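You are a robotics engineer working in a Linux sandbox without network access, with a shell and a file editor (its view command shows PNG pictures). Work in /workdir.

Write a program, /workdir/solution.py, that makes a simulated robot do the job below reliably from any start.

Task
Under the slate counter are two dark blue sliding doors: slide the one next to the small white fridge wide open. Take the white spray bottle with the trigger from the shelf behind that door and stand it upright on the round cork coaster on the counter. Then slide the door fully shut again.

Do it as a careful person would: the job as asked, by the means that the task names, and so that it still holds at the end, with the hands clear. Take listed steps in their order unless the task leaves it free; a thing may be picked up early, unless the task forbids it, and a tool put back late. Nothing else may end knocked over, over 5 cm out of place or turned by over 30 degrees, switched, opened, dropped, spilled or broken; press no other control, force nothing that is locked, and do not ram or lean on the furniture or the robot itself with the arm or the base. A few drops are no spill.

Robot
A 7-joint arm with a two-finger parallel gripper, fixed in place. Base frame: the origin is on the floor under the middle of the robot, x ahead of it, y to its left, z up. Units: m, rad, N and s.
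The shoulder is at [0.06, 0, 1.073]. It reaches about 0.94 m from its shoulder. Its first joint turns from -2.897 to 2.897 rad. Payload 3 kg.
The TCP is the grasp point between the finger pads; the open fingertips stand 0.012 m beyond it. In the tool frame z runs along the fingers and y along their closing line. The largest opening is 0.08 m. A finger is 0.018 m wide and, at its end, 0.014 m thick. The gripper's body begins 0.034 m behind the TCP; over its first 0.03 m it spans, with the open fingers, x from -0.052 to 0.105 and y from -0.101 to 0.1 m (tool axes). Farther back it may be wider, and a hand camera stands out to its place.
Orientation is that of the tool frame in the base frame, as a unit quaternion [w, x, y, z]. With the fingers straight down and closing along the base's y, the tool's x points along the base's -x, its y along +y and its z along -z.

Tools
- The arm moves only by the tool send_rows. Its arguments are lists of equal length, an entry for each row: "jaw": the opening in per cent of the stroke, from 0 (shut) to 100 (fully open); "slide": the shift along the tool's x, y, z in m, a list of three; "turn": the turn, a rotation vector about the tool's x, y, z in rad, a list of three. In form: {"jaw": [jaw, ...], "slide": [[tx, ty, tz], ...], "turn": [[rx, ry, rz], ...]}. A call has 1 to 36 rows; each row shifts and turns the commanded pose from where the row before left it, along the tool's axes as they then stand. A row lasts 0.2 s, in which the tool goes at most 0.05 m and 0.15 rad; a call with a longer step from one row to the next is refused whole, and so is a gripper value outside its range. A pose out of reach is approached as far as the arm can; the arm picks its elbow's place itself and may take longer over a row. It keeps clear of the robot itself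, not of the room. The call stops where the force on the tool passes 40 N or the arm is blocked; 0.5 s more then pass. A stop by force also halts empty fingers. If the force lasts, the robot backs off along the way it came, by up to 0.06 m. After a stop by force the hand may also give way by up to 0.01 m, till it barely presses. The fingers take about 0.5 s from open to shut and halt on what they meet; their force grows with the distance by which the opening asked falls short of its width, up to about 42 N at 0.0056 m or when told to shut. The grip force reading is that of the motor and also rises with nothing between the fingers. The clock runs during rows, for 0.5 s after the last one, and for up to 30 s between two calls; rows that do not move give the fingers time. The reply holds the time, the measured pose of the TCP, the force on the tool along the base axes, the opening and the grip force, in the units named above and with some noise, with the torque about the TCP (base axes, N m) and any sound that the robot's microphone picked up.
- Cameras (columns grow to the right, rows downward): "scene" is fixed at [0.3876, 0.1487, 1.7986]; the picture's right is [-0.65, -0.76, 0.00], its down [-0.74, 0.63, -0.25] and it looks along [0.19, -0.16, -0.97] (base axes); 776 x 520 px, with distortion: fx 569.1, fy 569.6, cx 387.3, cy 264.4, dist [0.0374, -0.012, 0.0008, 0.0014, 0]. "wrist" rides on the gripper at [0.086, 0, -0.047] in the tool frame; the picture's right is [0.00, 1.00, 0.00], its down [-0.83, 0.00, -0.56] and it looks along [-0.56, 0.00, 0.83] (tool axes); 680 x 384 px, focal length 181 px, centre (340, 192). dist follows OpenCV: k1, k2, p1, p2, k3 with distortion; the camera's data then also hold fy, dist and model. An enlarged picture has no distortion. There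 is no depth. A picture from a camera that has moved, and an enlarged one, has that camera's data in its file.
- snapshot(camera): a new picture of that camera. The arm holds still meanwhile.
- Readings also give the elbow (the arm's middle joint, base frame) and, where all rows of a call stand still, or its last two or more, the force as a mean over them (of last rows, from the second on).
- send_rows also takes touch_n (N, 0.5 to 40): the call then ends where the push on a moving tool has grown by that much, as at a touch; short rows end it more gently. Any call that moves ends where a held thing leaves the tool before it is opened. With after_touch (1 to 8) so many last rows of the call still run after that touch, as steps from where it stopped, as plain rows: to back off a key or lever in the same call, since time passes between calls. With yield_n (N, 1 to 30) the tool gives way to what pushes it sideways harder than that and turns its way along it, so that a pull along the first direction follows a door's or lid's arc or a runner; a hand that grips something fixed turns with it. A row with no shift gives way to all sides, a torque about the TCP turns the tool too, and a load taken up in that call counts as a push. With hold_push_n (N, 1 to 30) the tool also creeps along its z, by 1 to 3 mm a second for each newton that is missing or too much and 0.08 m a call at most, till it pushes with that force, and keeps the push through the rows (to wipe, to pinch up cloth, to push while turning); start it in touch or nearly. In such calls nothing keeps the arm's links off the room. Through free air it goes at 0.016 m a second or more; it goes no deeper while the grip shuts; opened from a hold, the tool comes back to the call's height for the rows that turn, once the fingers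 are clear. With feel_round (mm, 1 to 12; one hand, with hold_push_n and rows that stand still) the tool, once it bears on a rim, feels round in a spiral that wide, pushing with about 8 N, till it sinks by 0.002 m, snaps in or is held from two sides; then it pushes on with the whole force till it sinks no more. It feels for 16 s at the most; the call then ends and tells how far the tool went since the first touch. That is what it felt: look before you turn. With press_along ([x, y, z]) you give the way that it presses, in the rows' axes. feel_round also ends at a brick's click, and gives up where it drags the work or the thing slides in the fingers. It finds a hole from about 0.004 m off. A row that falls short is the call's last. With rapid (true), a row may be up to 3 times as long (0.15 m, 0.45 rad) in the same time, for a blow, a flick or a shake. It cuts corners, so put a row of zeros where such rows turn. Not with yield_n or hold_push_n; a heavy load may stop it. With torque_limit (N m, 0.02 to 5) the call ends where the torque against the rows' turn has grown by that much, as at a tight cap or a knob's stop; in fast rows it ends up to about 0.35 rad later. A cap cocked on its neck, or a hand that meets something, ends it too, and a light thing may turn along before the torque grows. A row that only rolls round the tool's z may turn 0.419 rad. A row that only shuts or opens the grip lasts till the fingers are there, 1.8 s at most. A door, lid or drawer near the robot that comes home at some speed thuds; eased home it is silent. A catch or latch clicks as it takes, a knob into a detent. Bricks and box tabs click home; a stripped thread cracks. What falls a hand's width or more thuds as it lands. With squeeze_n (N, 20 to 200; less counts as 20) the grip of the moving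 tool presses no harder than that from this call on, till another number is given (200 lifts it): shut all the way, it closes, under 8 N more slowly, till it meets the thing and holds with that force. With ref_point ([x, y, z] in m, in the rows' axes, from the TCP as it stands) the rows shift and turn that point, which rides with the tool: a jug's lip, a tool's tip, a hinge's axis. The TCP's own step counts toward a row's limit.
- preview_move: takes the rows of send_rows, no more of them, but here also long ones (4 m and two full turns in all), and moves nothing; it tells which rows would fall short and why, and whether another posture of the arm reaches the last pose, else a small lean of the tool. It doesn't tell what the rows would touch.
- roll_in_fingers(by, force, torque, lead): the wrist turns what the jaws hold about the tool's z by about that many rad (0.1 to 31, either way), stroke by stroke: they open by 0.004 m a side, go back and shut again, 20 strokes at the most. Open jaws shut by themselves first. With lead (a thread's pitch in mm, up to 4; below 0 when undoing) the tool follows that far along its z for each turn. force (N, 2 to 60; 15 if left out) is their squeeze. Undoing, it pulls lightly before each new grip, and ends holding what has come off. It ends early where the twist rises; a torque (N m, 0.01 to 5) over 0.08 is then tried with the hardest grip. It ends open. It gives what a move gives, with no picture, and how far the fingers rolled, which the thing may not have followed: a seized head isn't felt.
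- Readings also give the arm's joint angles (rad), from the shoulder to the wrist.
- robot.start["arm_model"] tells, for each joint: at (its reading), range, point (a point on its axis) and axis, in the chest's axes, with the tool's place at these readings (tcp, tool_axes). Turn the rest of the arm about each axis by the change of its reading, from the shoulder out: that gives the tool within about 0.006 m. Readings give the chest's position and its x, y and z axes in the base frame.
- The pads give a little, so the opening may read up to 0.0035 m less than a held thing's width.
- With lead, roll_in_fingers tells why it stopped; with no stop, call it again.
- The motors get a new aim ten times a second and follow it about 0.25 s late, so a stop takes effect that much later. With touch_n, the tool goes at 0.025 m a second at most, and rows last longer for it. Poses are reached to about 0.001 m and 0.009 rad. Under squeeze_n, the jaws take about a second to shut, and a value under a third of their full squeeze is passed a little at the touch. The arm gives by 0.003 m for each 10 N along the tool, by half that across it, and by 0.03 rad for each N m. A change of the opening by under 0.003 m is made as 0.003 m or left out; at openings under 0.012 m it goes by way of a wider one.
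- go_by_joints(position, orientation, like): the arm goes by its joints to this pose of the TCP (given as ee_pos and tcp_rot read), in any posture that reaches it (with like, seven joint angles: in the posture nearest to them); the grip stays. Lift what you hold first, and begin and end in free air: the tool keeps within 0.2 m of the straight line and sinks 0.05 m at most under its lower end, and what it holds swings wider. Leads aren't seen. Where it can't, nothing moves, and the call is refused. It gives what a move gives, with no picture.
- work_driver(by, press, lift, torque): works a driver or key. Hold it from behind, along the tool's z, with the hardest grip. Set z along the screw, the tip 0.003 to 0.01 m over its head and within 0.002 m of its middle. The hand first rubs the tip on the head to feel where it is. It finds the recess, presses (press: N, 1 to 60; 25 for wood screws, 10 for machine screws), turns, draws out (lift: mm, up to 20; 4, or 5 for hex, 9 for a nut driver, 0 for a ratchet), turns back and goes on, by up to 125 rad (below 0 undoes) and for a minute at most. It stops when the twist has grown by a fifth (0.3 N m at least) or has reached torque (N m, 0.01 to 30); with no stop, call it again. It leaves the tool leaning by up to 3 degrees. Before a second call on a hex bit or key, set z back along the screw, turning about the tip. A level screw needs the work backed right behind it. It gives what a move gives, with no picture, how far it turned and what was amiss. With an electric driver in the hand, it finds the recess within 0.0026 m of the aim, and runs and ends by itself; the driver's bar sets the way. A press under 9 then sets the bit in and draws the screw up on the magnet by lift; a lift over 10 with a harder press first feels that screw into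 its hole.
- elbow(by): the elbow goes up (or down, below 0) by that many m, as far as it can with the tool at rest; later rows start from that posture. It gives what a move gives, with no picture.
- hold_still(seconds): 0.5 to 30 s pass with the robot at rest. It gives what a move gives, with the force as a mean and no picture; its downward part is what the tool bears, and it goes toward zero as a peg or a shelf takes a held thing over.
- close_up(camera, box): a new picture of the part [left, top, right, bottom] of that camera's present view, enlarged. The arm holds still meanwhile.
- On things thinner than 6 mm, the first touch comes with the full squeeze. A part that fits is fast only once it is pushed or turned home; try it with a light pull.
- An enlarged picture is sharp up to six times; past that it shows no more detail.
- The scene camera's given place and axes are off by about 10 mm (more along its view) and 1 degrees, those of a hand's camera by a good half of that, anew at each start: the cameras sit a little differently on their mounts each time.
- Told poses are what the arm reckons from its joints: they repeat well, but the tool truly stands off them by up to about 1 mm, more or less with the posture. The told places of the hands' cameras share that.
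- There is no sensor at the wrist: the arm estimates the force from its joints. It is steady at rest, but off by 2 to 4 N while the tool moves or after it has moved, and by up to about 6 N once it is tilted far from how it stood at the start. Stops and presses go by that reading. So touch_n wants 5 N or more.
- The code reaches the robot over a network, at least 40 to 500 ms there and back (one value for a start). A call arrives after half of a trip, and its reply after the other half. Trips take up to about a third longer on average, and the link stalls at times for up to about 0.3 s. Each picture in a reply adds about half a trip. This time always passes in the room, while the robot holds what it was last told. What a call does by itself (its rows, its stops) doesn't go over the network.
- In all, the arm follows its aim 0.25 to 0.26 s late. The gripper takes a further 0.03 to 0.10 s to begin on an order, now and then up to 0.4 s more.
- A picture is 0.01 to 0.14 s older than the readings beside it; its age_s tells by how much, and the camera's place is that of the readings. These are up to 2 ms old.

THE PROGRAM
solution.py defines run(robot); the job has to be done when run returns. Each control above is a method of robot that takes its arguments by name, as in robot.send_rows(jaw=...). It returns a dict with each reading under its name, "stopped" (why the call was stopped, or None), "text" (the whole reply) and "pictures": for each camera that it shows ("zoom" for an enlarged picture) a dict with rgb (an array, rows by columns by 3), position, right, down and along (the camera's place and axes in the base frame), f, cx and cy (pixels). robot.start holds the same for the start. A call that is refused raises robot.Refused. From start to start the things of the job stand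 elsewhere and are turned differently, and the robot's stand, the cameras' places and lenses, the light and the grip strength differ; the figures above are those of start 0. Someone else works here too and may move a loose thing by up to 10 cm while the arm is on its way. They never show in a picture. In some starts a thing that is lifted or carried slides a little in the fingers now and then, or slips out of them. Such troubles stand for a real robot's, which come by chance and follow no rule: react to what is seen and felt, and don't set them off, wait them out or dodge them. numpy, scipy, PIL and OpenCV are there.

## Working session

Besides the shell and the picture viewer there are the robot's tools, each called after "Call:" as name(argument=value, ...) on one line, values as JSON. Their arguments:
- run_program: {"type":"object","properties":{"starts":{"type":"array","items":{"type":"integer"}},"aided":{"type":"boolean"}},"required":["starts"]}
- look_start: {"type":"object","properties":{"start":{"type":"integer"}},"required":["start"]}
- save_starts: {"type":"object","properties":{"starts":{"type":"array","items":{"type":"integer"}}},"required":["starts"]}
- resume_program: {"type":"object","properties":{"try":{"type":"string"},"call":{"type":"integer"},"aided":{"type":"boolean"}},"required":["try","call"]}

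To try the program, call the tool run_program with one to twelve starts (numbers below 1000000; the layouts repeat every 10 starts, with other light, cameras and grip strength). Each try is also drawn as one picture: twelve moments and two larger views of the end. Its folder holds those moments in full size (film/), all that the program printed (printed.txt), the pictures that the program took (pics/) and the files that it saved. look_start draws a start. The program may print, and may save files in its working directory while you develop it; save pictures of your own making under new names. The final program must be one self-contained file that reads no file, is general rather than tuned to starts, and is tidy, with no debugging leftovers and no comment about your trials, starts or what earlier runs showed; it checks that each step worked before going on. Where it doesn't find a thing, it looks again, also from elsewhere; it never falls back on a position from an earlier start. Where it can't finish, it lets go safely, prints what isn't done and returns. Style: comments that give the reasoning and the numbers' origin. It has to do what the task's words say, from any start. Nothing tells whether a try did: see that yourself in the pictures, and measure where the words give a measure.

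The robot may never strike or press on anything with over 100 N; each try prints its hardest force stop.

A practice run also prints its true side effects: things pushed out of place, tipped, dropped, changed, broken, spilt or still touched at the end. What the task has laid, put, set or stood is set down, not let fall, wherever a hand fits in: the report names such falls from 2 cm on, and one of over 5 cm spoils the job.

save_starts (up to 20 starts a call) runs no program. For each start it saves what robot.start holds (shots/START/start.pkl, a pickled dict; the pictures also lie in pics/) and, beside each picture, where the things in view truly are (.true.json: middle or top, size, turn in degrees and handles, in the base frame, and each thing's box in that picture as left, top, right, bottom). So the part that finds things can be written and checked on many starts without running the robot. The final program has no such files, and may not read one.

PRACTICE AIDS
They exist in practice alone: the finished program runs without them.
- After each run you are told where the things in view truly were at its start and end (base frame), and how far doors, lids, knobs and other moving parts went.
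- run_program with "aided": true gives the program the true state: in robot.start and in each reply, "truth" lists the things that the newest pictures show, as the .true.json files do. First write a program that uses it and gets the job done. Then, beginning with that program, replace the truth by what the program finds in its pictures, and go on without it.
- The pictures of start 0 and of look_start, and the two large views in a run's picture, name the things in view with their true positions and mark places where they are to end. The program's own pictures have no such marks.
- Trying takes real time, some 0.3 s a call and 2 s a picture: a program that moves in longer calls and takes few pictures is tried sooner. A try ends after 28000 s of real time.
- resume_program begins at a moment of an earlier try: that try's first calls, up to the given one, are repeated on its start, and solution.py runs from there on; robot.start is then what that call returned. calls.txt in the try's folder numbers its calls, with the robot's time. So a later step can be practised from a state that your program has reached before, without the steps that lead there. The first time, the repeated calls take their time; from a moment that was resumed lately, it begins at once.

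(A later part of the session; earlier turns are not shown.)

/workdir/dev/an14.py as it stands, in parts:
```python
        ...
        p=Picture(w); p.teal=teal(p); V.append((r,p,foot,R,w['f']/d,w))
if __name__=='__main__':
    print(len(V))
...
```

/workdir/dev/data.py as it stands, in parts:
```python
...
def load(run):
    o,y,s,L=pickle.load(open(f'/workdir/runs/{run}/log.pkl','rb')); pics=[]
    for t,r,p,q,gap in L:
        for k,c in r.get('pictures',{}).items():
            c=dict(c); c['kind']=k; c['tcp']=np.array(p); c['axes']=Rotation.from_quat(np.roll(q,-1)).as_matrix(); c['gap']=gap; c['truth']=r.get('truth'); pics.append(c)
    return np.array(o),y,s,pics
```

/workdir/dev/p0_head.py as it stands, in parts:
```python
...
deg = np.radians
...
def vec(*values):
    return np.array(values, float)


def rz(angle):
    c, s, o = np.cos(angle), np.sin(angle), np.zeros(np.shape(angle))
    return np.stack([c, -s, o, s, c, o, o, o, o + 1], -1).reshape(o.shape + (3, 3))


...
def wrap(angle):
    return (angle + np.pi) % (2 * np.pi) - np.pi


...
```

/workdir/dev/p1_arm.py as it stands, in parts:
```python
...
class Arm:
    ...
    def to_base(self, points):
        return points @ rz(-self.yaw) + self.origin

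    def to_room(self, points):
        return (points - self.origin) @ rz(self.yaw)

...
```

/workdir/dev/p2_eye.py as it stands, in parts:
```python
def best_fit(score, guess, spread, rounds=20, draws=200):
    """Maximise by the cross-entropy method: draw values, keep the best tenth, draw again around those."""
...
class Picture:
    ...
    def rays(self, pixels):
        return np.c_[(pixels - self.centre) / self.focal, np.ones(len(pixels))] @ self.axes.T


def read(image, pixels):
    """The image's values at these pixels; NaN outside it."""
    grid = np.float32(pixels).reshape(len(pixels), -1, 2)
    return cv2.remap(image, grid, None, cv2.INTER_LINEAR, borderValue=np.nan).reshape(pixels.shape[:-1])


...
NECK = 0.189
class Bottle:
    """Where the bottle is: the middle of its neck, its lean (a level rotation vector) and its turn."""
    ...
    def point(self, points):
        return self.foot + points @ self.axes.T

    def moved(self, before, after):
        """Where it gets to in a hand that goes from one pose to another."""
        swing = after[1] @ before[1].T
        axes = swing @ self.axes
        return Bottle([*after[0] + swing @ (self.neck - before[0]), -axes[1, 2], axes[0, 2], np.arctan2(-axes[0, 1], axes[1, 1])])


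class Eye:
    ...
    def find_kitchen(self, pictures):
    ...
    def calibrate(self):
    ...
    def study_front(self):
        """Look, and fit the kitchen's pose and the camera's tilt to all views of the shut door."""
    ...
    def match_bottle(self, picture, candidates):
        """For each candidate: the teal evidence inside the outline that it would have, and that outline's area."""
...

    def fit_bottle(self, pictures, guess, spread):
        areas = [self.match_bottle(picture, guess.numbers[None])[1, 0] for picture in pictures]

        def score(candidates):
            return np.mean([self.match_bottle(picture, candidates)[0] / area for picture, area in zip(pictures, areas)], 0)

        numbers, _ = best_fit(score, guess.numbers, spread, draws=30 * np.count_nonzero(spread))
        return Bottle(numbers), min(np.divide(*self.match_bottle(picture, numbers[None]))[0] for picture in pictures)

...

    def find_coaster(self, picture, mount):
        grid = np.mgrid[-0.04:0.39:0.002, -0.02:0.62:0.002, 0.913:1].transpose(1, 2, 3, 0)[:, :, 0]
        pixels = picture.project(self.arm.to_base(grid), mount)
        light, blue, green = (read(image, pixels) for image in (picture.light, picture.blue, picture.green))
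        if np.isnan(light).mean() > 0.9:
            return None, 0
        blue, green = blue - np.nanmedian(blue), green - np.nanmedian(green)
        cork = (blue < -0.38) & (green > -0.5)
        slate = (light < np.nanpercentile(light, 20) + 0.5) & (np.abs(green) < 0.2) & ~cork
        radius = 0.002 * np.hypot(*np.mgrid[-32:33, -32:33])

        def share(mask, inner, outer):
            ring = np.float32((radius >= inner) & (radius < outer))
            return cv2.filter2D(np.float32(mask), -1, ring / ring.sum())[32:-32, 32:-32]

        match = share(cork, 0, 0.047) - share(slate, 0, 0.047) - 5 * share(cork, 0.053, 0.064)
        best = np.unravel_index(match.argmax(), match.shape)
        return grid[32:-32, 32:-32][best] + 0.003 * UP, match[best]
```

```bash
cd /workdir; cat dev/an18.py dev/off.py dev/data.py dev/vis.py dev/mont.py; ls runs; ls runs/* | head -80
```

```text
import sys,time,glob,os,pickle,json; sys.path.insert(0,'/workdir/dev')
import data,kin
for f in ('p0_head','p1_arm','p2_eye'): exec(open(f'/workdir/dev/{f}.py').read())
np.set_printoptions(precision=1,suppress=True,linewidth=200)
RUNS=sys.argv[1:] or sorted(os.path.basename(r) for r in glob.glob('/workdir/runs/01[12]_*'))
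class B:
    def __init__(s,start): s.arm=Arm(start)
    def set(s,w): s.w=w
    place=property(lambda s:s.arm.to_room(s.w['tcp'])); axes=property(lambda s:rz(-s.arm.yaw)@s.w['axes']); gap=property(lambda s:s.w['gap'])
    def call(s,name,**k): return {'pictures':{'zoom':s.w,'wrist':s.w,'scene':s.w}}
def thing(w,n):
    for t in w['truth'] or []:
        if n in t['name']: return t
for r in RUNS:
    o,y,s,P=data.load(r); b=B(s); e=Eye(b); a=b.arm; t0=time.time()
    def err(): return np.r_[np.degrees(a.yaw-y)*10,((a.origin-o)@rz(y))[:2]*1e3]
    print('==',r,'coarse %.2f'%e.find_kitchen([Picture(p) for p in s['pictures'].values()]),err(),end=' ')
    a.yaw+=np.random.normal()*0.01; a.origin=a.origin+np.random.normal(size=3)*[.01,.01,0]
    b.set([p for p in P if p['kind']=='zoom'][0]); print('fingers %.2f'%e.calibrate(),end=' ')
    W=[p for p in P if p['kind']=='wrist']
    for w in W[:3]: b.set(w); print('front %.2f'%e.study_front(),err(),end=' ')
    print('%.1fs'%(time.time()-t0))
    line='   handle'
    for w in W:
        pl=a.to_room(w['tcp']); t=thing(w,'door')
        if t and abs(pl[1]-t['now'])<0.005 and -0.08<pl[0]<-0.03 and pl[2]<0.62:
            v,q=e.find_handle(Picture(w),t['now']+0.01); line+=' %.2f:%.1f(%.1f)'%(t['now'],(v-t['now'])*1e3,q)
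    print(line[:200])
    def berr(bt,t):
        c=a.to_base(bt.point(vec(0,0.0025,0.135)))-t['centre']
        return '%s turn %.0f lean %.0f/%d'%(c@rz(y)*1e3,np.degrees(wrap(bt.turn+a.yaw-deg(t['yaw']+90))),np.degrees(bt.lean),t['tilt'])
    S=[w for w in W if abs(a.to_room(w['tcp'])[0]+0.03)<0.004 and w['tcp'][2]>0.62][:2]
    if len(S)<2: continue
    for ps in (S[:1],S[1:],S):
        t0=time.time(); bt,q=e.find_bottle([Picture(w) for w in ps],0.44); print('   survey %.2f'%q,bt and berr(bt,thing(S[1],'desen')),'%.1fs'%(time.time()-t0))
    prev=None; i0=[i for i,w in enumerate(W) if w is S[1]][0]
    for w in W[i0+1:]:
        t=thing(w,'desen'); pl=a.to_room(w['tcp'])
        if not t or pl[0]<0 and pl[2]<1 or t['tilt']>20: continue
        held=abs(w['gap']-0.03)<0.0012 or w['gap']<0.019
        pose=(pl,rz(-a.yaw)@w['axes']); t0=time.time()
        if held:
            g=bt.moved(prev,pose); bt,q=e.fit_bottle([Picture(w)],g,[.002,.002,.004,.06,.06,.06])
        else:
            bt,q=e.find_bottle([Picture(w)],0.44 if pl[2]<1 else 0.916)
        prev=pose
        print('   ','held' if held else 'free',pl*1e3,'%.2f'%q,bt and berr(bt,t),'%.1fs'%(time.time()-t0))
        if not bt: break
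    c=np.array([t for t in json.load(open('/workdir/shots/%s/pics/000_scene.true.json'%r.split('start')[1]))['things'] if 'coaster' in t['name']][0]['centre']); line='   coaster'
    for n,w,m in [('scene',s['pictures']['scene'],np.zeros(6)),('start',s['pictures']['wrist'],e.mount)]+[('w%d'%k,w,e.mount) for k,w in enumerate(w for w in W if w['tcp'][2]>1)]:
        x,q=e.find_coaster(Picture(w),m); line+=' |%s %s %.2f'%(n,x is not None and ((a.to_base(x)-c)@rz(y))[:2]*1e3,q)
    print(line)
import sys,time,pickle,numpy as np
sys.path.insert(0,'/workdir/dev')
import kin
for f in ('p0_head','p1_arm'): exec(open(f'/workdir/dev/{f}.py').read())
np.set_printoptions(precision=2,suppress=True,linewidth=200)
def arm_of(i):
    s=kin.start(i); a=Arm(s); h,y=kin.layout(i); a.origin=h*[1,1,0]; a.yaw=y; return a,np.array(s['joint angles'])
BOT={0:(.198,.119),1:(.232,.119),2:(.213,.138),3:(.212,.132),5:(.195,.118),7:(.192,.118),9:(.212,.105),4:(.21,.12),6:(.21,.12),8:(.21,.12)}
import pickle, numpy as np, cv2, glob
from scipy.spatial.transform import Rotation
def load(run):
    o,y,s,L=pickle.load(open(f'/workdir/runs/{run}/log.pkl','rb')); pics=[]
    for t,r,p,q,gap in L:
        for k,c in r.get('pictures',{}).items():
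            c=dict(c); c['kind']=k; c['tcp']=np.array(p); c['axes']=Rotation.from_quat(np.roll(q,-1)).as_matrix(); c['gap']=gap; c['truth']=r.get('truth'); pics.append(c)
    return np.array(o),y,s,pics
import numpy as np, cv2, json, pickle
def load(f):
    d=json.load(open(f.replace('.png','.json'))); d={k:(np.array(v) if isinstance(v,list) else v) for k,v in d.items()}
    d['rgb']=cv2.imread(f)[:,:,::-1].copy(); return d
def project(c,P):
    d=np.asarray(P)-c['position']; z=d@c['along']; zz=np.maximum(z,1e-6)
    x=d@c['right']/zz; y=d@c['down']/zz
    if 'dist' in c:
        k1,k2,p1,p2,k3=c['dist']; r=x*x+y*y; g=1+k1*r+k2*r*r+k3*r**3
        x,y=x*g+2*p1*x*y+p2*(r+2*x*x), y*g+p1*(r+2*y*y)+2*p2*x*y
    return np.stack([c['cx']+c['f']*x,c['cy']+c.get('fy',c['f'])*y],-1)
def ray(c,u,v):
    d=c['along']+c['right']*(u-c['cx'])/c['f']+c['down']*(v-c['cy'])/c['f']; return d/np.linalg.norm(d)
def rect(c,o,a,b,A,B):
    P=o+A[None,:,None]*a+B[:,None,None]*b
    uv=project(c,P).astype(np.float32)
    return cv2.remap(c['rgb'],uv[...,0],uv[...,1],cv2.INTER_LINEAR)
def tri(obs):
    M=np.zeros((3,3));b=np.zeros(3)
    for c,u,v in obs:
        d=ray(c,u,v); Q=np.eye(3)-np.outer(d,d); M+=Q;b+=Q@c['position']
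    p=np.linalg.solve(M,b)
    return p,[np.round(project(c,p)-[u,v],1) for c,u,v in obs]
import sys,cv2,numpy as np,glob
out=sys.argv[1]; cols=int(sys.argv[2]); g=float(sys.argv[3]); fs=sys.argv[4:]
ims=[]
for f in fs:
    a=cv2.imread(f); a=(255*(a/255.)**g).astype(np.uint8)
    if 'wrist' in f: a=a[::-1,::-1].copy() if False else a
    cv2.putText(a,f.split('/')[-1][:3]+' '+(f.split('/')[-3] if f.count('/')>1 else ''),(5,15),0,.5,(0,255,0),1); ims.append(a)
H=max(a.shape[0] for a in ims);W=max(a.shape[1] for a in ims)
rows=-(-len(ims)//cols); M=np.zeros((rows*H,cols*W,3),np.uint8)
for i,a in enumerate(ims): M[i//cols*H:i//cols*H+a.shape[0],i%cols*W:i%cols*W+a.shape[1]]=a
cv2.imwrite(out,M)
002_start2
003_start0
004_start0
005_start0
006_start1
006_start2
006_start3
006_start4
006_start5
006_start6
006_start7
006_start8
006_start9
007_start3
008_start3
010_start1
010_start5
010_start6
011_start0
011_start3
012_start1
012_start10
012_start13
012_start16
012_start2
012_start22
012_start4
012_start5
012_start6
012_start7
012_start8
012_start9
runs/002_start2:
pics

runs/003_start0:
calls.txt
film
film.png
log.pkl
pics
printed.txt
solution.py

runs/004_start0:
calls.txt
film
film.png
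log.pkl
pics
printed.txt
solution.py

runs/005_start0:
calls.txt
film
film.png
log.pkl
pics
printed.txt
solution.py

runs/006_start1:
calls.txt
film
film.png
log.pkl
pics
printed.txt
solution.py

runs/006_start2:
calls.txt
film
film.png
log.pkl
pics
printed.txt
solution.py

runs/006_start3:
calls.txt
film
film.png
log.pkl
pics
printed.txt
solution.py

runs/006_start4:
calls.txt
film
film.png
log.pkl
pics
printed.txt
solution.py

runs/006_start5:
calls.txt
film
film.png
log.pkl
pics
printed.txt
solution.py

runs/006_start6:
calls.txt
film
film.png
log.pkl
```

View /workdir/start0/pics/000_scene.png

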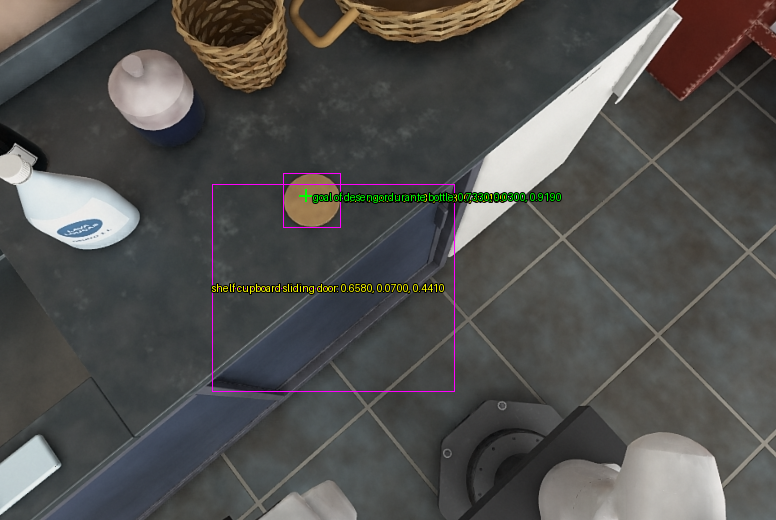

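```bash
cd /workdir; ls runs/011_start3/pics runs/012_start6/pics | head -90; python dev/mont.py dev/m.png 3 0.7 $(ls runs/012_start6/pics/*wrist.png | sed -n '5,19p')
```

```text
runs/011_start3/pics:
000_scene.json
000_scene.png
000_wrist.json
000_wrist.png
008_wrist.json
008_wrist.png
009_zoom.json
009_zoom.png
013_wrist.json
013_wrist.png
015_wrist.json
015_wrist.png
016_zoom.json
016_zoom.png
041_wrist.json
041_wrist.png
043_wrist.json
043_wrist.png
044_zoom.json
044_zoom.png
055_wrist.json
055_wrist.png
056_zoom.json
056_zoom.png
060_wrist.json
060_wrist.png
064_wrist.json
064_wrist.png
071_wrist.json
071_wrist.png
081_wrist.json
081_wrist.png
083_wrist.json
083_wrist.png
084_zoom.json
084_zoom.png
088_wrist.json
088_wrist.png
092_wrist.json
092_wrist.png
093_zoom.json
093_zoom.png
097_wrist.json
097_wrist.png
099_wrist.json
099_wrist.png
102_wrist.json
102_wrist.png
106_wrist.json
106_wrist.png
119_wrist.json
119_wrist.png
121_wrist.json
121_wrist.png
122_scene.json
122_scene.png
125_wrist.json
125_wrist.png
133_wrist.json
133_wrist.png
134_scene.json
134_scene.png
149_wrist.json
149_wrist.png
151_wrist.json
151_wrist.png
152_zoom.json
152_zoom.png
173_wrist.json
173_wrist.png
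174_scene.json
174_scene.png

runs/012_start6/pics:
000_scene.json
000_scene.png
000_wrist.json
000_wrist.png
012_wrist.json
012_wrist.png
013_zoom.json
013_zoom.png
026_wrist.json
026_wrist.png
028_wrist.json
028_wrist.png
029_zoom.json
029_zoom.png
054_wrist.json
```

View /workdir/dev/m.png

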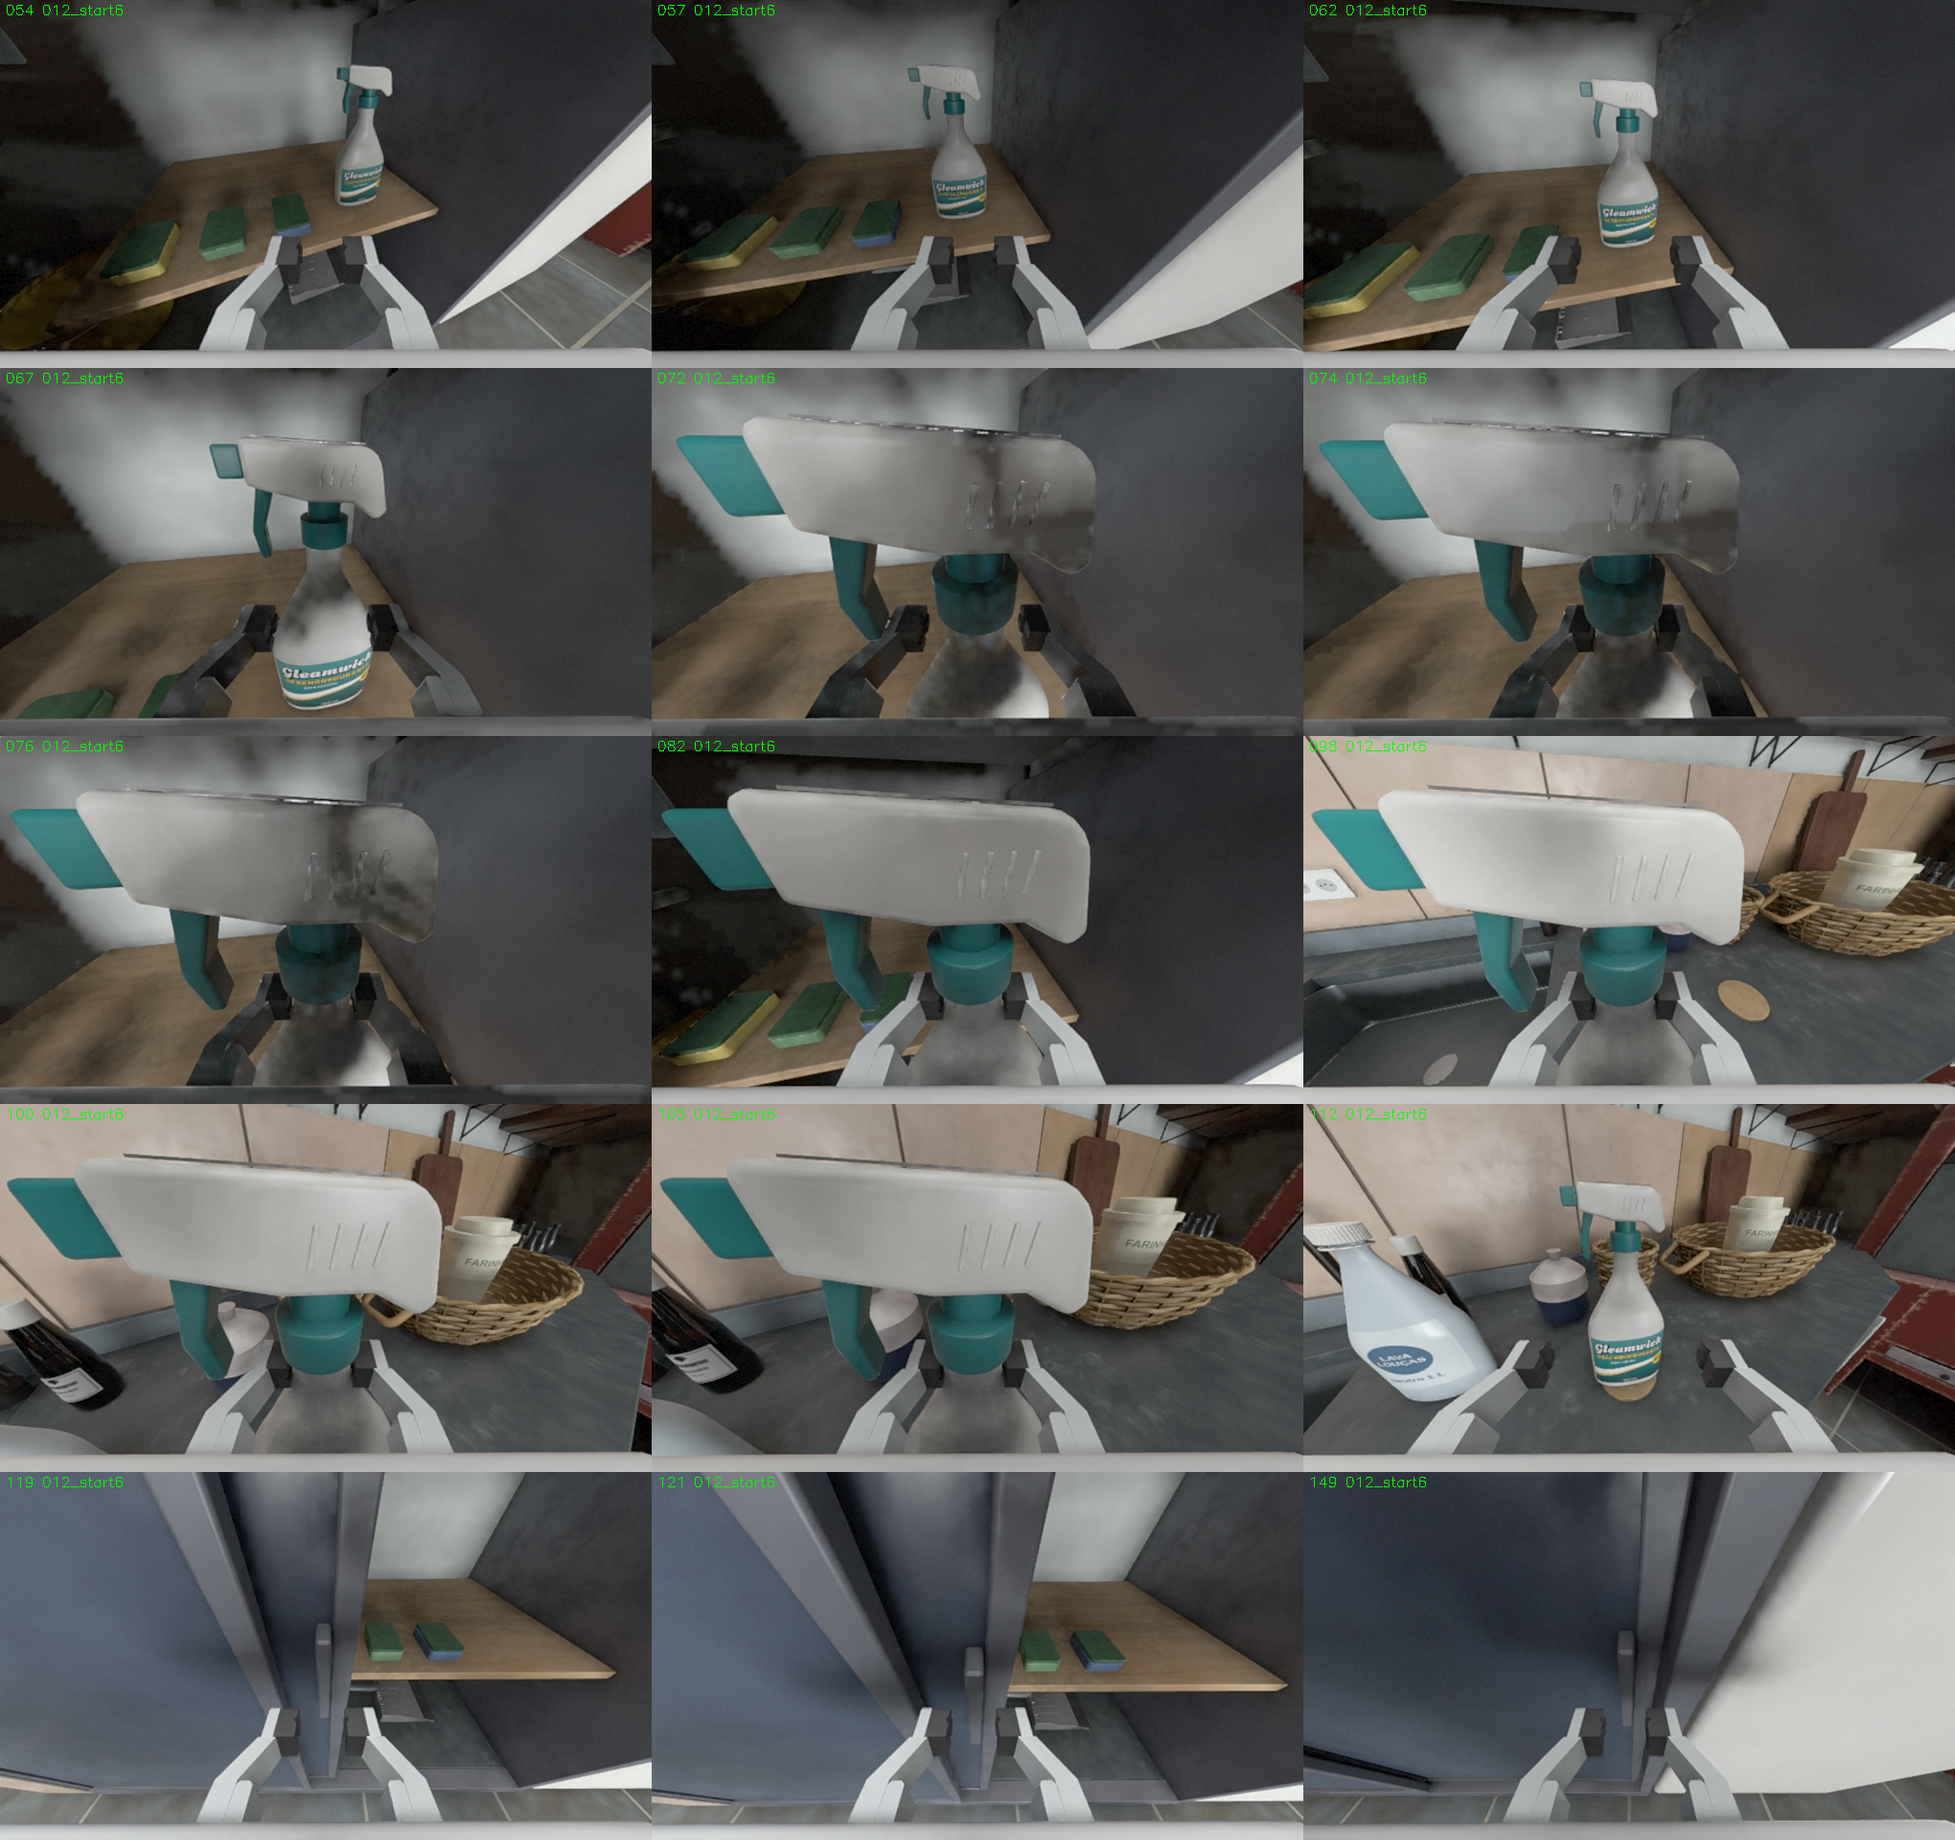

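```bash
cd /workdir; python - <<'EOF'
import re
s=open('dev/p2_eye.py').read()
a=s.index('    def fit_bottle'); b=s.index('    def find_coaster')
s=s[:a]+'''    def fit_bottle(self, pictures, guess, spread, rounds=20):
        def score(candidates):
            return sum(self.match_bottle(picture, candidates)[0] for picture in pictures)

        numbers, _ = best_fit(score, guess.numbers, spread, rounds, draws=30 * np.count_nonzero(spread))
        return Bottle(numbers), min(np.divide(*self.match_bottle(picture, numbers[None]))[0] for picture in pictures)

    def find_bottle(self, pictures, level):
        """The bottle, if it stands on this level."""
        picture, fits = pictures[-1], []
        eye = self.arm.to_room(picture.place + picture.axes @ self.mount[:3])

        def worth(candidates):
            evidence, area = np.sum([self.match_bottle(picture, candidates) for picture in pictures], 0)
            return evidence * np.abs(evidence / area) ** 2

        _, _, sizes, middles = cv2.connectedComponentsWithStats(np.uint8(picture.teal > 0))
        for ray in picture.rays(middles[1:][sizes[1:, 4] > 40]) @ rz(self.arm.yaw):
            spots = [eye + ray * (level + height - eye[2]) / ray[2] for height in (0.214, 0.22, 0.226, 0.232)]
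            spots = [(u, v, level + NECK) for u, v, _ in spots if ray[2] < 0 and 0 < u < 0.45 and -0.05 < v < 0.6]
            for side in (0, 180) * bool(spots):
                seeds = np.array([(*spot, 0, 0, deg(side + turn)) for spot in spots for turn in range(-75, 90, 15)])
                seed = seeds[sum(self.match_bottle(picture, seeds)[0] for picture in pictures).argmax()]
                fits.append(self.fit_bottle(pictures, Bottle(seed), [0.012, 0.006, 0, 0, 0, 0.3], rounds=8)[0].numbers)
        if not fits:
            return None, 0
        return self.fit_bottle(pictures, Bottle(fits[worth(np.array(fits)).argmax()]), [0.006, 0.003, 0, 0, 0, 0.2])

'''+s[b:]
open('dev/p2_eye.py','w').write(s)
EOF
cat > dev/an19.py <<'EOF'
import sys,time,glob,os,pickle,json; sys.path.insert(0,'/workdir/dev')
import data,kin
for f in ('p0_head','p1_arm','p2_eye'): exec(open(f'/workdir/dev/{f}.py').read())
np.set_printoptions(precision=0,suppress=True,linewidth=200)
RUNS=sys.argv[1:] or sorted(os.path.basename(r) for r in glob.glob('/workdir/runs/01[12]_*'))
class B:
    def __init__(s,start): s.arm=Arm(start)
    def set(s,w): s.w=w
    place=property(lambda s:s.arm.to_room(s.w['tcp'])); axes=property(lambda s:rz(-s.arm.yaw)@s.w['axes']); gap=property(lambda s:s.w['gap'])
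    def call(s,name,**k): return {'pictures':{'zoom':s.w,'wrist':s.w,'scene':s.w}}
def thing(w,n):
    for t in w['truth'] or []:
        if n in t['name']: return t
def setup(r):
    o,y,s,P=data.load(r); b=B(s); e=Eye(b); a=b.arm
    f=f'/workdir/runs/{r}/cal.pkl'
    if not os.path.exists(f):
        e.find_kitchen([Picture(p) for p in s['pictures'].values()])
        b.set([p for p in P if p['kind']=='zoom'][0]); e.calibrate()
        for w in [p for p in P if p['kind']=='wrist'][:3]: b.set(w); e.study_front()
        pickle.dump((a.yaw,a.origin,e.mount),open(f,'wb'))
    a.yaw,a.origin,e.mount=pickle.load(open(f,'rb'))
    return o,y,s,P,b,e,a
def berr(a,bt,t):
    if bt is None: return 'none'
    c=a.to_base(bt.point(vec(0,0.0025,0.135)))-t['centre']
    return '%s t%.0f l%.0f/%d'%(str(c@rz(a.yaw)*1e3).replace('.','').replace('  ',' '),np.degrees(wrap(bt.turn+a.yaw-deg(t['yaw']+90))),np.degrees(bt.lean),t['tilt'])
if __name__=='__main__':
  for r in RUNS:
    o,y,s,P,b,e,a=setup(r); W=[p for p in P if p['kind']=='wrist']
    S=[w for w in W if abs(a.to_room(w['tcp'])[0]+0.03)<0.004 and w['tcp'][2]>0.62][:2]
    if len(S)<2: continue
    out=r[4:]+' '; t0=time.time()
    for ps in (S[:1],S[1:],S):
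        bt,q=e.find_bottle([Picture(w) for w in ps],0.44); out+='| %.2f %s '%(q,berr(a,bt,thing(S[1],'desen')))
    F=[w for w in W if w['tcp'][2]>1 and w['gap']>0.07 and a.to_room(w['tcp'])[0]>-0.1 and thing(w,'desen')]
    for w in F[:1]:
        bt,q=e.find_bottle([Picture(w)],0.916); out+='|| %.2f %s '%(q,berr(a,bt,thing(w,'desen')))
    print(out,'%.0fs'%(time.time()-t0),flush=True)
EOF
time python dev/an19.py
```

```text
start0 | 0.85 [ 2 -3 0] t-1 l0/0 | 0.75 [ 3 -1 0] t0 l0/0 | 0.72 [-2 -0 0] t0 l0/0 || 0.74 [ 2 -1 0] t2 l0/0  2s
start3 | 0.82 [ 4 -4 0] t-1 l0/0 | 0.76 [7 0 0] t4 l0/0 | 0.72 [ 1 -0 0] t3 l0/0 || 0.85 [ 3 -4 0] t2 l0/0  3s
start10 | 0.91 [ 7 -7 0] t-5 l0/0 | 0.84 [ 7 -1 0] t-5 l0/0 | 0.74 [ 0 -1 0] t1 l0/0 || 0.82 [ 1 -2 0] t5 l0/0  2s
start13 | 0.91 [10 -8 0] t-6 l0/0 | 0.84 [10 -1 0] t-1 l0/0 | 0.69 [ 1 -1 0] t3 l0/0  2s
start16 | 0.79 [ 5 -4 0] t-60 l0/0 | 0.49 [ 5 -1 0] t-0 l0/0 | 0.42 [ 1 -2 0] t0 l0/0 || 0.75 [ 4 -2 0] t-5 l0/0  2s
start2 | 0.80 [10 -8 0] t-2 l0/0 | 0.54 [ 8 -0 0] t0 l0/0 | 0.42 [-0 -1 0] t4 l0/0 || 0.72 [ 5 -2 0] t-1 l0/0  4s
start22 | 0.90 [ 5 -5 0] t-53 l0/0 | 0.62 [ 3 -1 0] t4 l0/0 | 0.60 [ 1 -1 0] t5 l0/0 || 0.00 none  2s
start4 | 0.92 [ 8 -9 0] t-7 l0/0 | 0.67 [ 9 -1 0] t-4 l0/0 | 0.53 [-1 -0 0] t-1 l0/0 || 0.78 [ 3 -4 0] t-11 l0/0  3s
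start5 | 0.87 [ 3 -2 0] t1 l0/0 | 0.85 [6 1 0] t2 l0/0 | 0.79 [1 1 0] t2 l0/0  2s
start6 | 0.89 [ 13 -13  0] t-8 l0/0 | 0.67 [14 -1 0] t1 l0/0 | 0.49 [-1 -2 0] t2 l0/0 || 0.82 [ 2 -3 0] t0 l0/0  4s
start7 | 0.90 [ 3 -4 0] t-1 l0/0 | 0.85 [2 0 0] t1 l0/0 | 0.81 [-1 -0 0] t-0 l0/0 || 0.86 [ 1 -1 0] t-1 l0/0  3s
start8 | 0.92 [ 7 -10  0] t-6 l0/0 | 0.67 [ 6 -1 0] t2 l0/0 | 0.51 [ 0 -2 0] t3 l0/0 || 0.79 [ 3 -3 0] t-4 l0/0  3s
start9 | 0.81 [ 3 -4 0] t-3 l0/0 | 0.59 [11 -1 0] t-2 l0/0 | 0.46 [-1 -1 0] t-2 l0/0 || 0.75 [ 4 -6 0] t-14 l0/0  4s
real	1m33.812s
user	1m32.477s
sys	0m11.388s
```

```bash
cd /workdir; sed -i 's/\[0.006, 0.003, 0, 0, 0, 0.2\])/[0.006, 0.003, 0.002 * (len(pictures) > 1), 0, 0, 0.2])/' dev/p2_eye.py
cat > dev/an20.py <<'EOF'
exec(open('/workdir/dev/an19.py').read().split("if __name__")[0])
for r in RUNS:
    o,y,s,P,b,e,a=setup(r); W=[p for p in P if p['kind']=='wrist']
    S=[w for w in W if abs(a.to_room(w['tcp'])[0]+0.03)<0.004 and w['tcp'][2]>0.62][:2]
    if len(S)<2: continue
    bt,q=e.find_bottle([Picture(w) for w in S],0.44); print('==',r,'%.2f'%q,berr(a,bt,thing(S[1],'desen')))
    prev=None; i0=[i for i,w in enumerate(W) if w is S[1]][0]; out=''
    for w in W[i0+1:]:
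        t=thing(w,'desen'); pl=a.to_room(w['tcp'])
        if not t or pl[0]<0 and pl[2]<1 or t['tilt']>20: continue
        held=abs(w['gap']-0.03)<0.0012 or w['gap']<0.019
        pose=(pl,rz(-a.yaw)@w['axes']); t0=time.time()
        if held:
            g=bt.moved(prev,pose); bt,q=e.fit_bottle([Picture(w)],g,[.002,.002,.004,.06,.06,.06])
        elif np.linalg.norm(pl-bt.neck)<0.15 and w['gap']<0.06:
            bt,q=e.fit_bottle([Picture(w)],bt,[.004,.003,.002,0,0,.1])
        else: continue
        prev=pose
        out+=' |%s %.2f %s'%('H' if held else 'F%d'%(np.linalg.norm(pl-bt.neck)*1e3),q,berr(a,bt,t))
    print(out,flush=True)
EOF
(python dev/an20.py 011_start0 011_start3 012_start1 012_start10 012_start13 012_start16 012_start2 > /tmp/a1 &  python dev/an20.py 012_start22 012_start4 012_start5 012_start6 012_start7 012_start8 012_start9 > /tmp/a2; wait); cat /tmp/a1 /tmp/a2
```

```text
== 011_start0 0.75 [-1 -0 -0] t1 l0/0
 |F46 0.93 [ 1 -1 -0] t-0 l0/0 |F1 0.87 [ 0 -1 -1] t-1 l0/0 |H 0.86 [-2 1 -1] t0 l1/0 |H 0.86 [-1 1 -1] t0 l1/0 |H 0.92 [-3 1 -0] t2 l8/7 |H 0.85 [-3 0 -1] t0 l2/0 |H 0.82 [-3 0 -1] t-0 l0/2 |H 0.82 [-2 0 -0] t-0 l1/2
== 011_start3 0.70 [-0 -0 1] t3 l0/0
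 |F116 0.66 [ 9 2 -1] t11 l0/0 |F103 0.26 [19 3 -1] t24 l0/0 |H 0.16 [ 0 24 -10] t29 l18/9 |H 0.14 [ 1 29 -8] t30 l24/3 |F131 0.33 [-7 31 3] t-14 l24/0 |F42 0.25 [-14 32  4] t-10 l24/0 |F10 0.62 [-11 26 -3] t-71 l24/0 |H 0.90 [-33 -29  3] t-55 l34/0 |H 0.90 [-33 -30  4] t-54 l34/0 |H 0.90 [-34 -30  3] t-54 l35/0 |H 0.87 [-35 -14  6] t-60 l32/5 |H 0.93 [-53 -8 -7] t-49 l40/6 |H 0.95 [-52 -7 -7] t-50 l40/5
== 012_start10 0.76 [-1 -1 1] t-0 l0/0
 |F45 0.94 [ 0 -1 0] t0 l0/0 |F2 0.92 [ 0 -1 0] t-1 l0/0 |H 0.93 [-2 -0 0] t0 l1/0 |H 0.92 [-2 -0 0] t0 l1/0 |H 0.93 [-2 0 -0] t2 l1/0 |H 0.93 [-4 1 -0] t0 l0/2 |H 0.94 [-3 2 1] t1 l5/3 |H 0.95 [-3 2 1] t1 l4/3
== 012_start13 0.74 [ 1 -1 1] t3 l0/0
 |F113 0.60 [ 2 -1 0] t-1 l0/0 |F103 0.23 [19 1 -0] t22 l0/0 |H -0.06 [4 5 1] t20 l32/1 |H 0.30 [-16 38  3] t29 l39/4
== 012_start16 0.46 [ 0 -1 1] t1 l0/0
 |F62 0.87 [ 2 -1 -0] t-1 l0/0 |F3 0.77 [ 2 -2 -1] t-0 l0/0 |H 0.75 [ 1 -0 -1] t1 l1/0 |H 0.75 [ 3 2 -1] t1 l1/1 |H 0.87 [-0 0 -1] t1 l1/1 |H 0.89 [-1 -0 -1] t0 l2/0 |H 0.74 [-1 -1 -1] t-0 l3/5 |H 0.76 [-2 0 -0] t0 l2/5
== 012_start2 0.43 [-1 -1 1] t3 l0/0
 |F45 0.88 [ 1 -0 0] t-1 l0/0 |F2 0.84 [ 1 -0 1] t-1 l0/0 |H 0.85 [-0 0 0] t0 l1/0 |H 0.84 [-0 1 0] t0 l1/0 |H 0.88 [-1 1 0] t1 l1/0 |H 0.89 [-4 0 -0] t0 l2/1 |H 0.87 [-2 1 -0] t-0 l1/1 |H 0.86 [-1 -0 -0] t-1 l1/1
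== 012_start22 0.60 [ 0 -1 0] t4 l0/0
 |F46 0.85 [ 1 -1 -0] t-1 l0/0 |F2 0.80 [ 1 -1 -0] t-0 l0/0 |H 0.80 [ 1 1 -1] t0 l1/0 |H 0.80 [ 1 1 -0] t0 l1/0 |H 0.86 [-1 0 -0] t1 l5/4 |H 0.76 [-1 -0 -1] t0 l4/5 |H 0.68 [-3 -0 -1] t-1 l2/4 |H 0.67 [-3 0 -1] t-0 l2/4
== 012_start4 0.53 [-3 -0 1] t-2 l0/0
 |F45 0.88 [-0 -2 1] t-1 l0/0 |F1 0.78 [ 0 -1 0] t-1 l0/0 |H 0.78 [-2 0 0] t0 l1/0 |H 0.74 [-2 -1 1] t0 l1/0 |H 0.88 [-2 -0 0] t1 l1/0 |H 0.90 [-4 -0 0] t-0 l2/1 |H 0.79 [-6 1 1] t-0 l3/6 |H 0.83 [-5 -0 1] t-1 l4/6
== 012_start5 0.81 [1 1 1] t2 l0/0
 |F99 0.14 [ 3 -2 -2] t-0 l0/0 |F97 -0.06 [ 3 -6 -2] t-5 l0/0 |H 0.42 [ 10 -8 102] t3 l67/3 |H 0.49 [-13 28 131] t-57 l95/6
== 012_start6 0.56 [-0 -2 2] t3 l0/0
 |F62 0.82 [ 1 -2 1] t-0 l0/0 |F2 0.69 [ 2 -1 0] t0 l0/0 |H 0.65 [ 2 1 -0] t1 l1/0 |H 0.60 [ 2 -0 -0] t1 l1/1 |H 0.89 [-1 -0 0] t0 l1/1 |H 0.92 [-1 -1 -0] t-1 l1/1 |H 0.84 [-2 -1 -0] t-1 l1/1 |H 0.88 [-2 -1 0] t-1 l1/1
== 012_start7 0.82 [-1 -0 1] t-0 l0/0
 |F45 0.91 [ 0 -0 -0] t-0 l0/0 |F1 0.85 [ 1 0 -0] t-1 l0/0 |H 0.84 [-1 0 -1] t0 l1/0 |H 0.84 [-1 0 -1] t-0 l1/0 |H 0.89 [-1 1 -0] t0 l1/0 |H 0.90 [-2 1 -1] t-0 l1/3 |H 0.80 [-4 -1 -1] t-0 l2/4 |H 0.82 [-3 0 -1] t0 l1/3
== 012_start8 0.56 [-4 -1 3] t1 l0/0
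 |F46 0.83 [ 2 0 -1] t-1 l0/0 |F4 0.43 [ 4 1 -1] t2 l0/0 |H 0.47 [ 4 5 -2] t1 l2/0 |H 0.46 [ 4 4 -2] t1 l2/0 |H 0.83 [-1 1 -0] t1 l2/0 |H 0.86 [-3 -0 -0] t-0 l2/0 |H 0.77 [-3 -1 1] t-1 l2/0 |H 0.79 [-3 -0 -0] t-0 l2/0
== 012_start9 0.45 [-1 -1 -0] t-2 l0/0
 |F46 0.87 [ 0 -1 0] t-2 l0/0 |F2 0.41 [ 1 -1 1] t0 l0/0 |H 0.42 [-3 -2 0] t-1 l2/0 |H 0.40 [-3 -2 1] t-1 l2/0 |H 0.42 [-2 -1 0] t-1 l1/0 |H 0.47 [-3 -1 -0] t-0 l3/1 |H 0.39 [ 1 -1 1] t1 l2/1 |H 0.39 [-0 -2 1] t0 l1/1
```

```bash
cd /workdir; cat > dev/an21.py <<'EOF'
exec(open('/workdir/dev/an19.py').read().split("if __name__")[0])
ims=[]
for r,ks in (('011_start3',range(7,11)),('012_start13',range(7,11)),('012_start9',(5,6,8,9))):
    o,y,s,P,b,e,a=setup(r); W=[p for p in P if p['kind']=='wrist']
    for k in ks:
        w=W[k]; p=Picture(w); im=(255*(w['rgb']/255.)**0.7).astype(np.uint8)[:,:,::-1].copy()
        t=thing(w,'desen')
        cs,_=cv2.findContours(np.uint8(p.teal>0),cv2.RETR_LIST,cv2.CHAIN_APPROX_NONE); cv2.drawContours(im,cs,-1,(0,0,255),1)
        cv2.putText(im,'%s %d %s'%(r,k,a.to_room(w['tcp'])*1e3),(5,15),0,.5,(0,255,0),1); ims.append(im)
M=np.vstack([np.hstack(ims[i:i+3]) for i in range(0,12,3)]); cv2.imwrite('dev/m.png',M)
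EOF
python dev/an21.py
```

```text
(no output)
```

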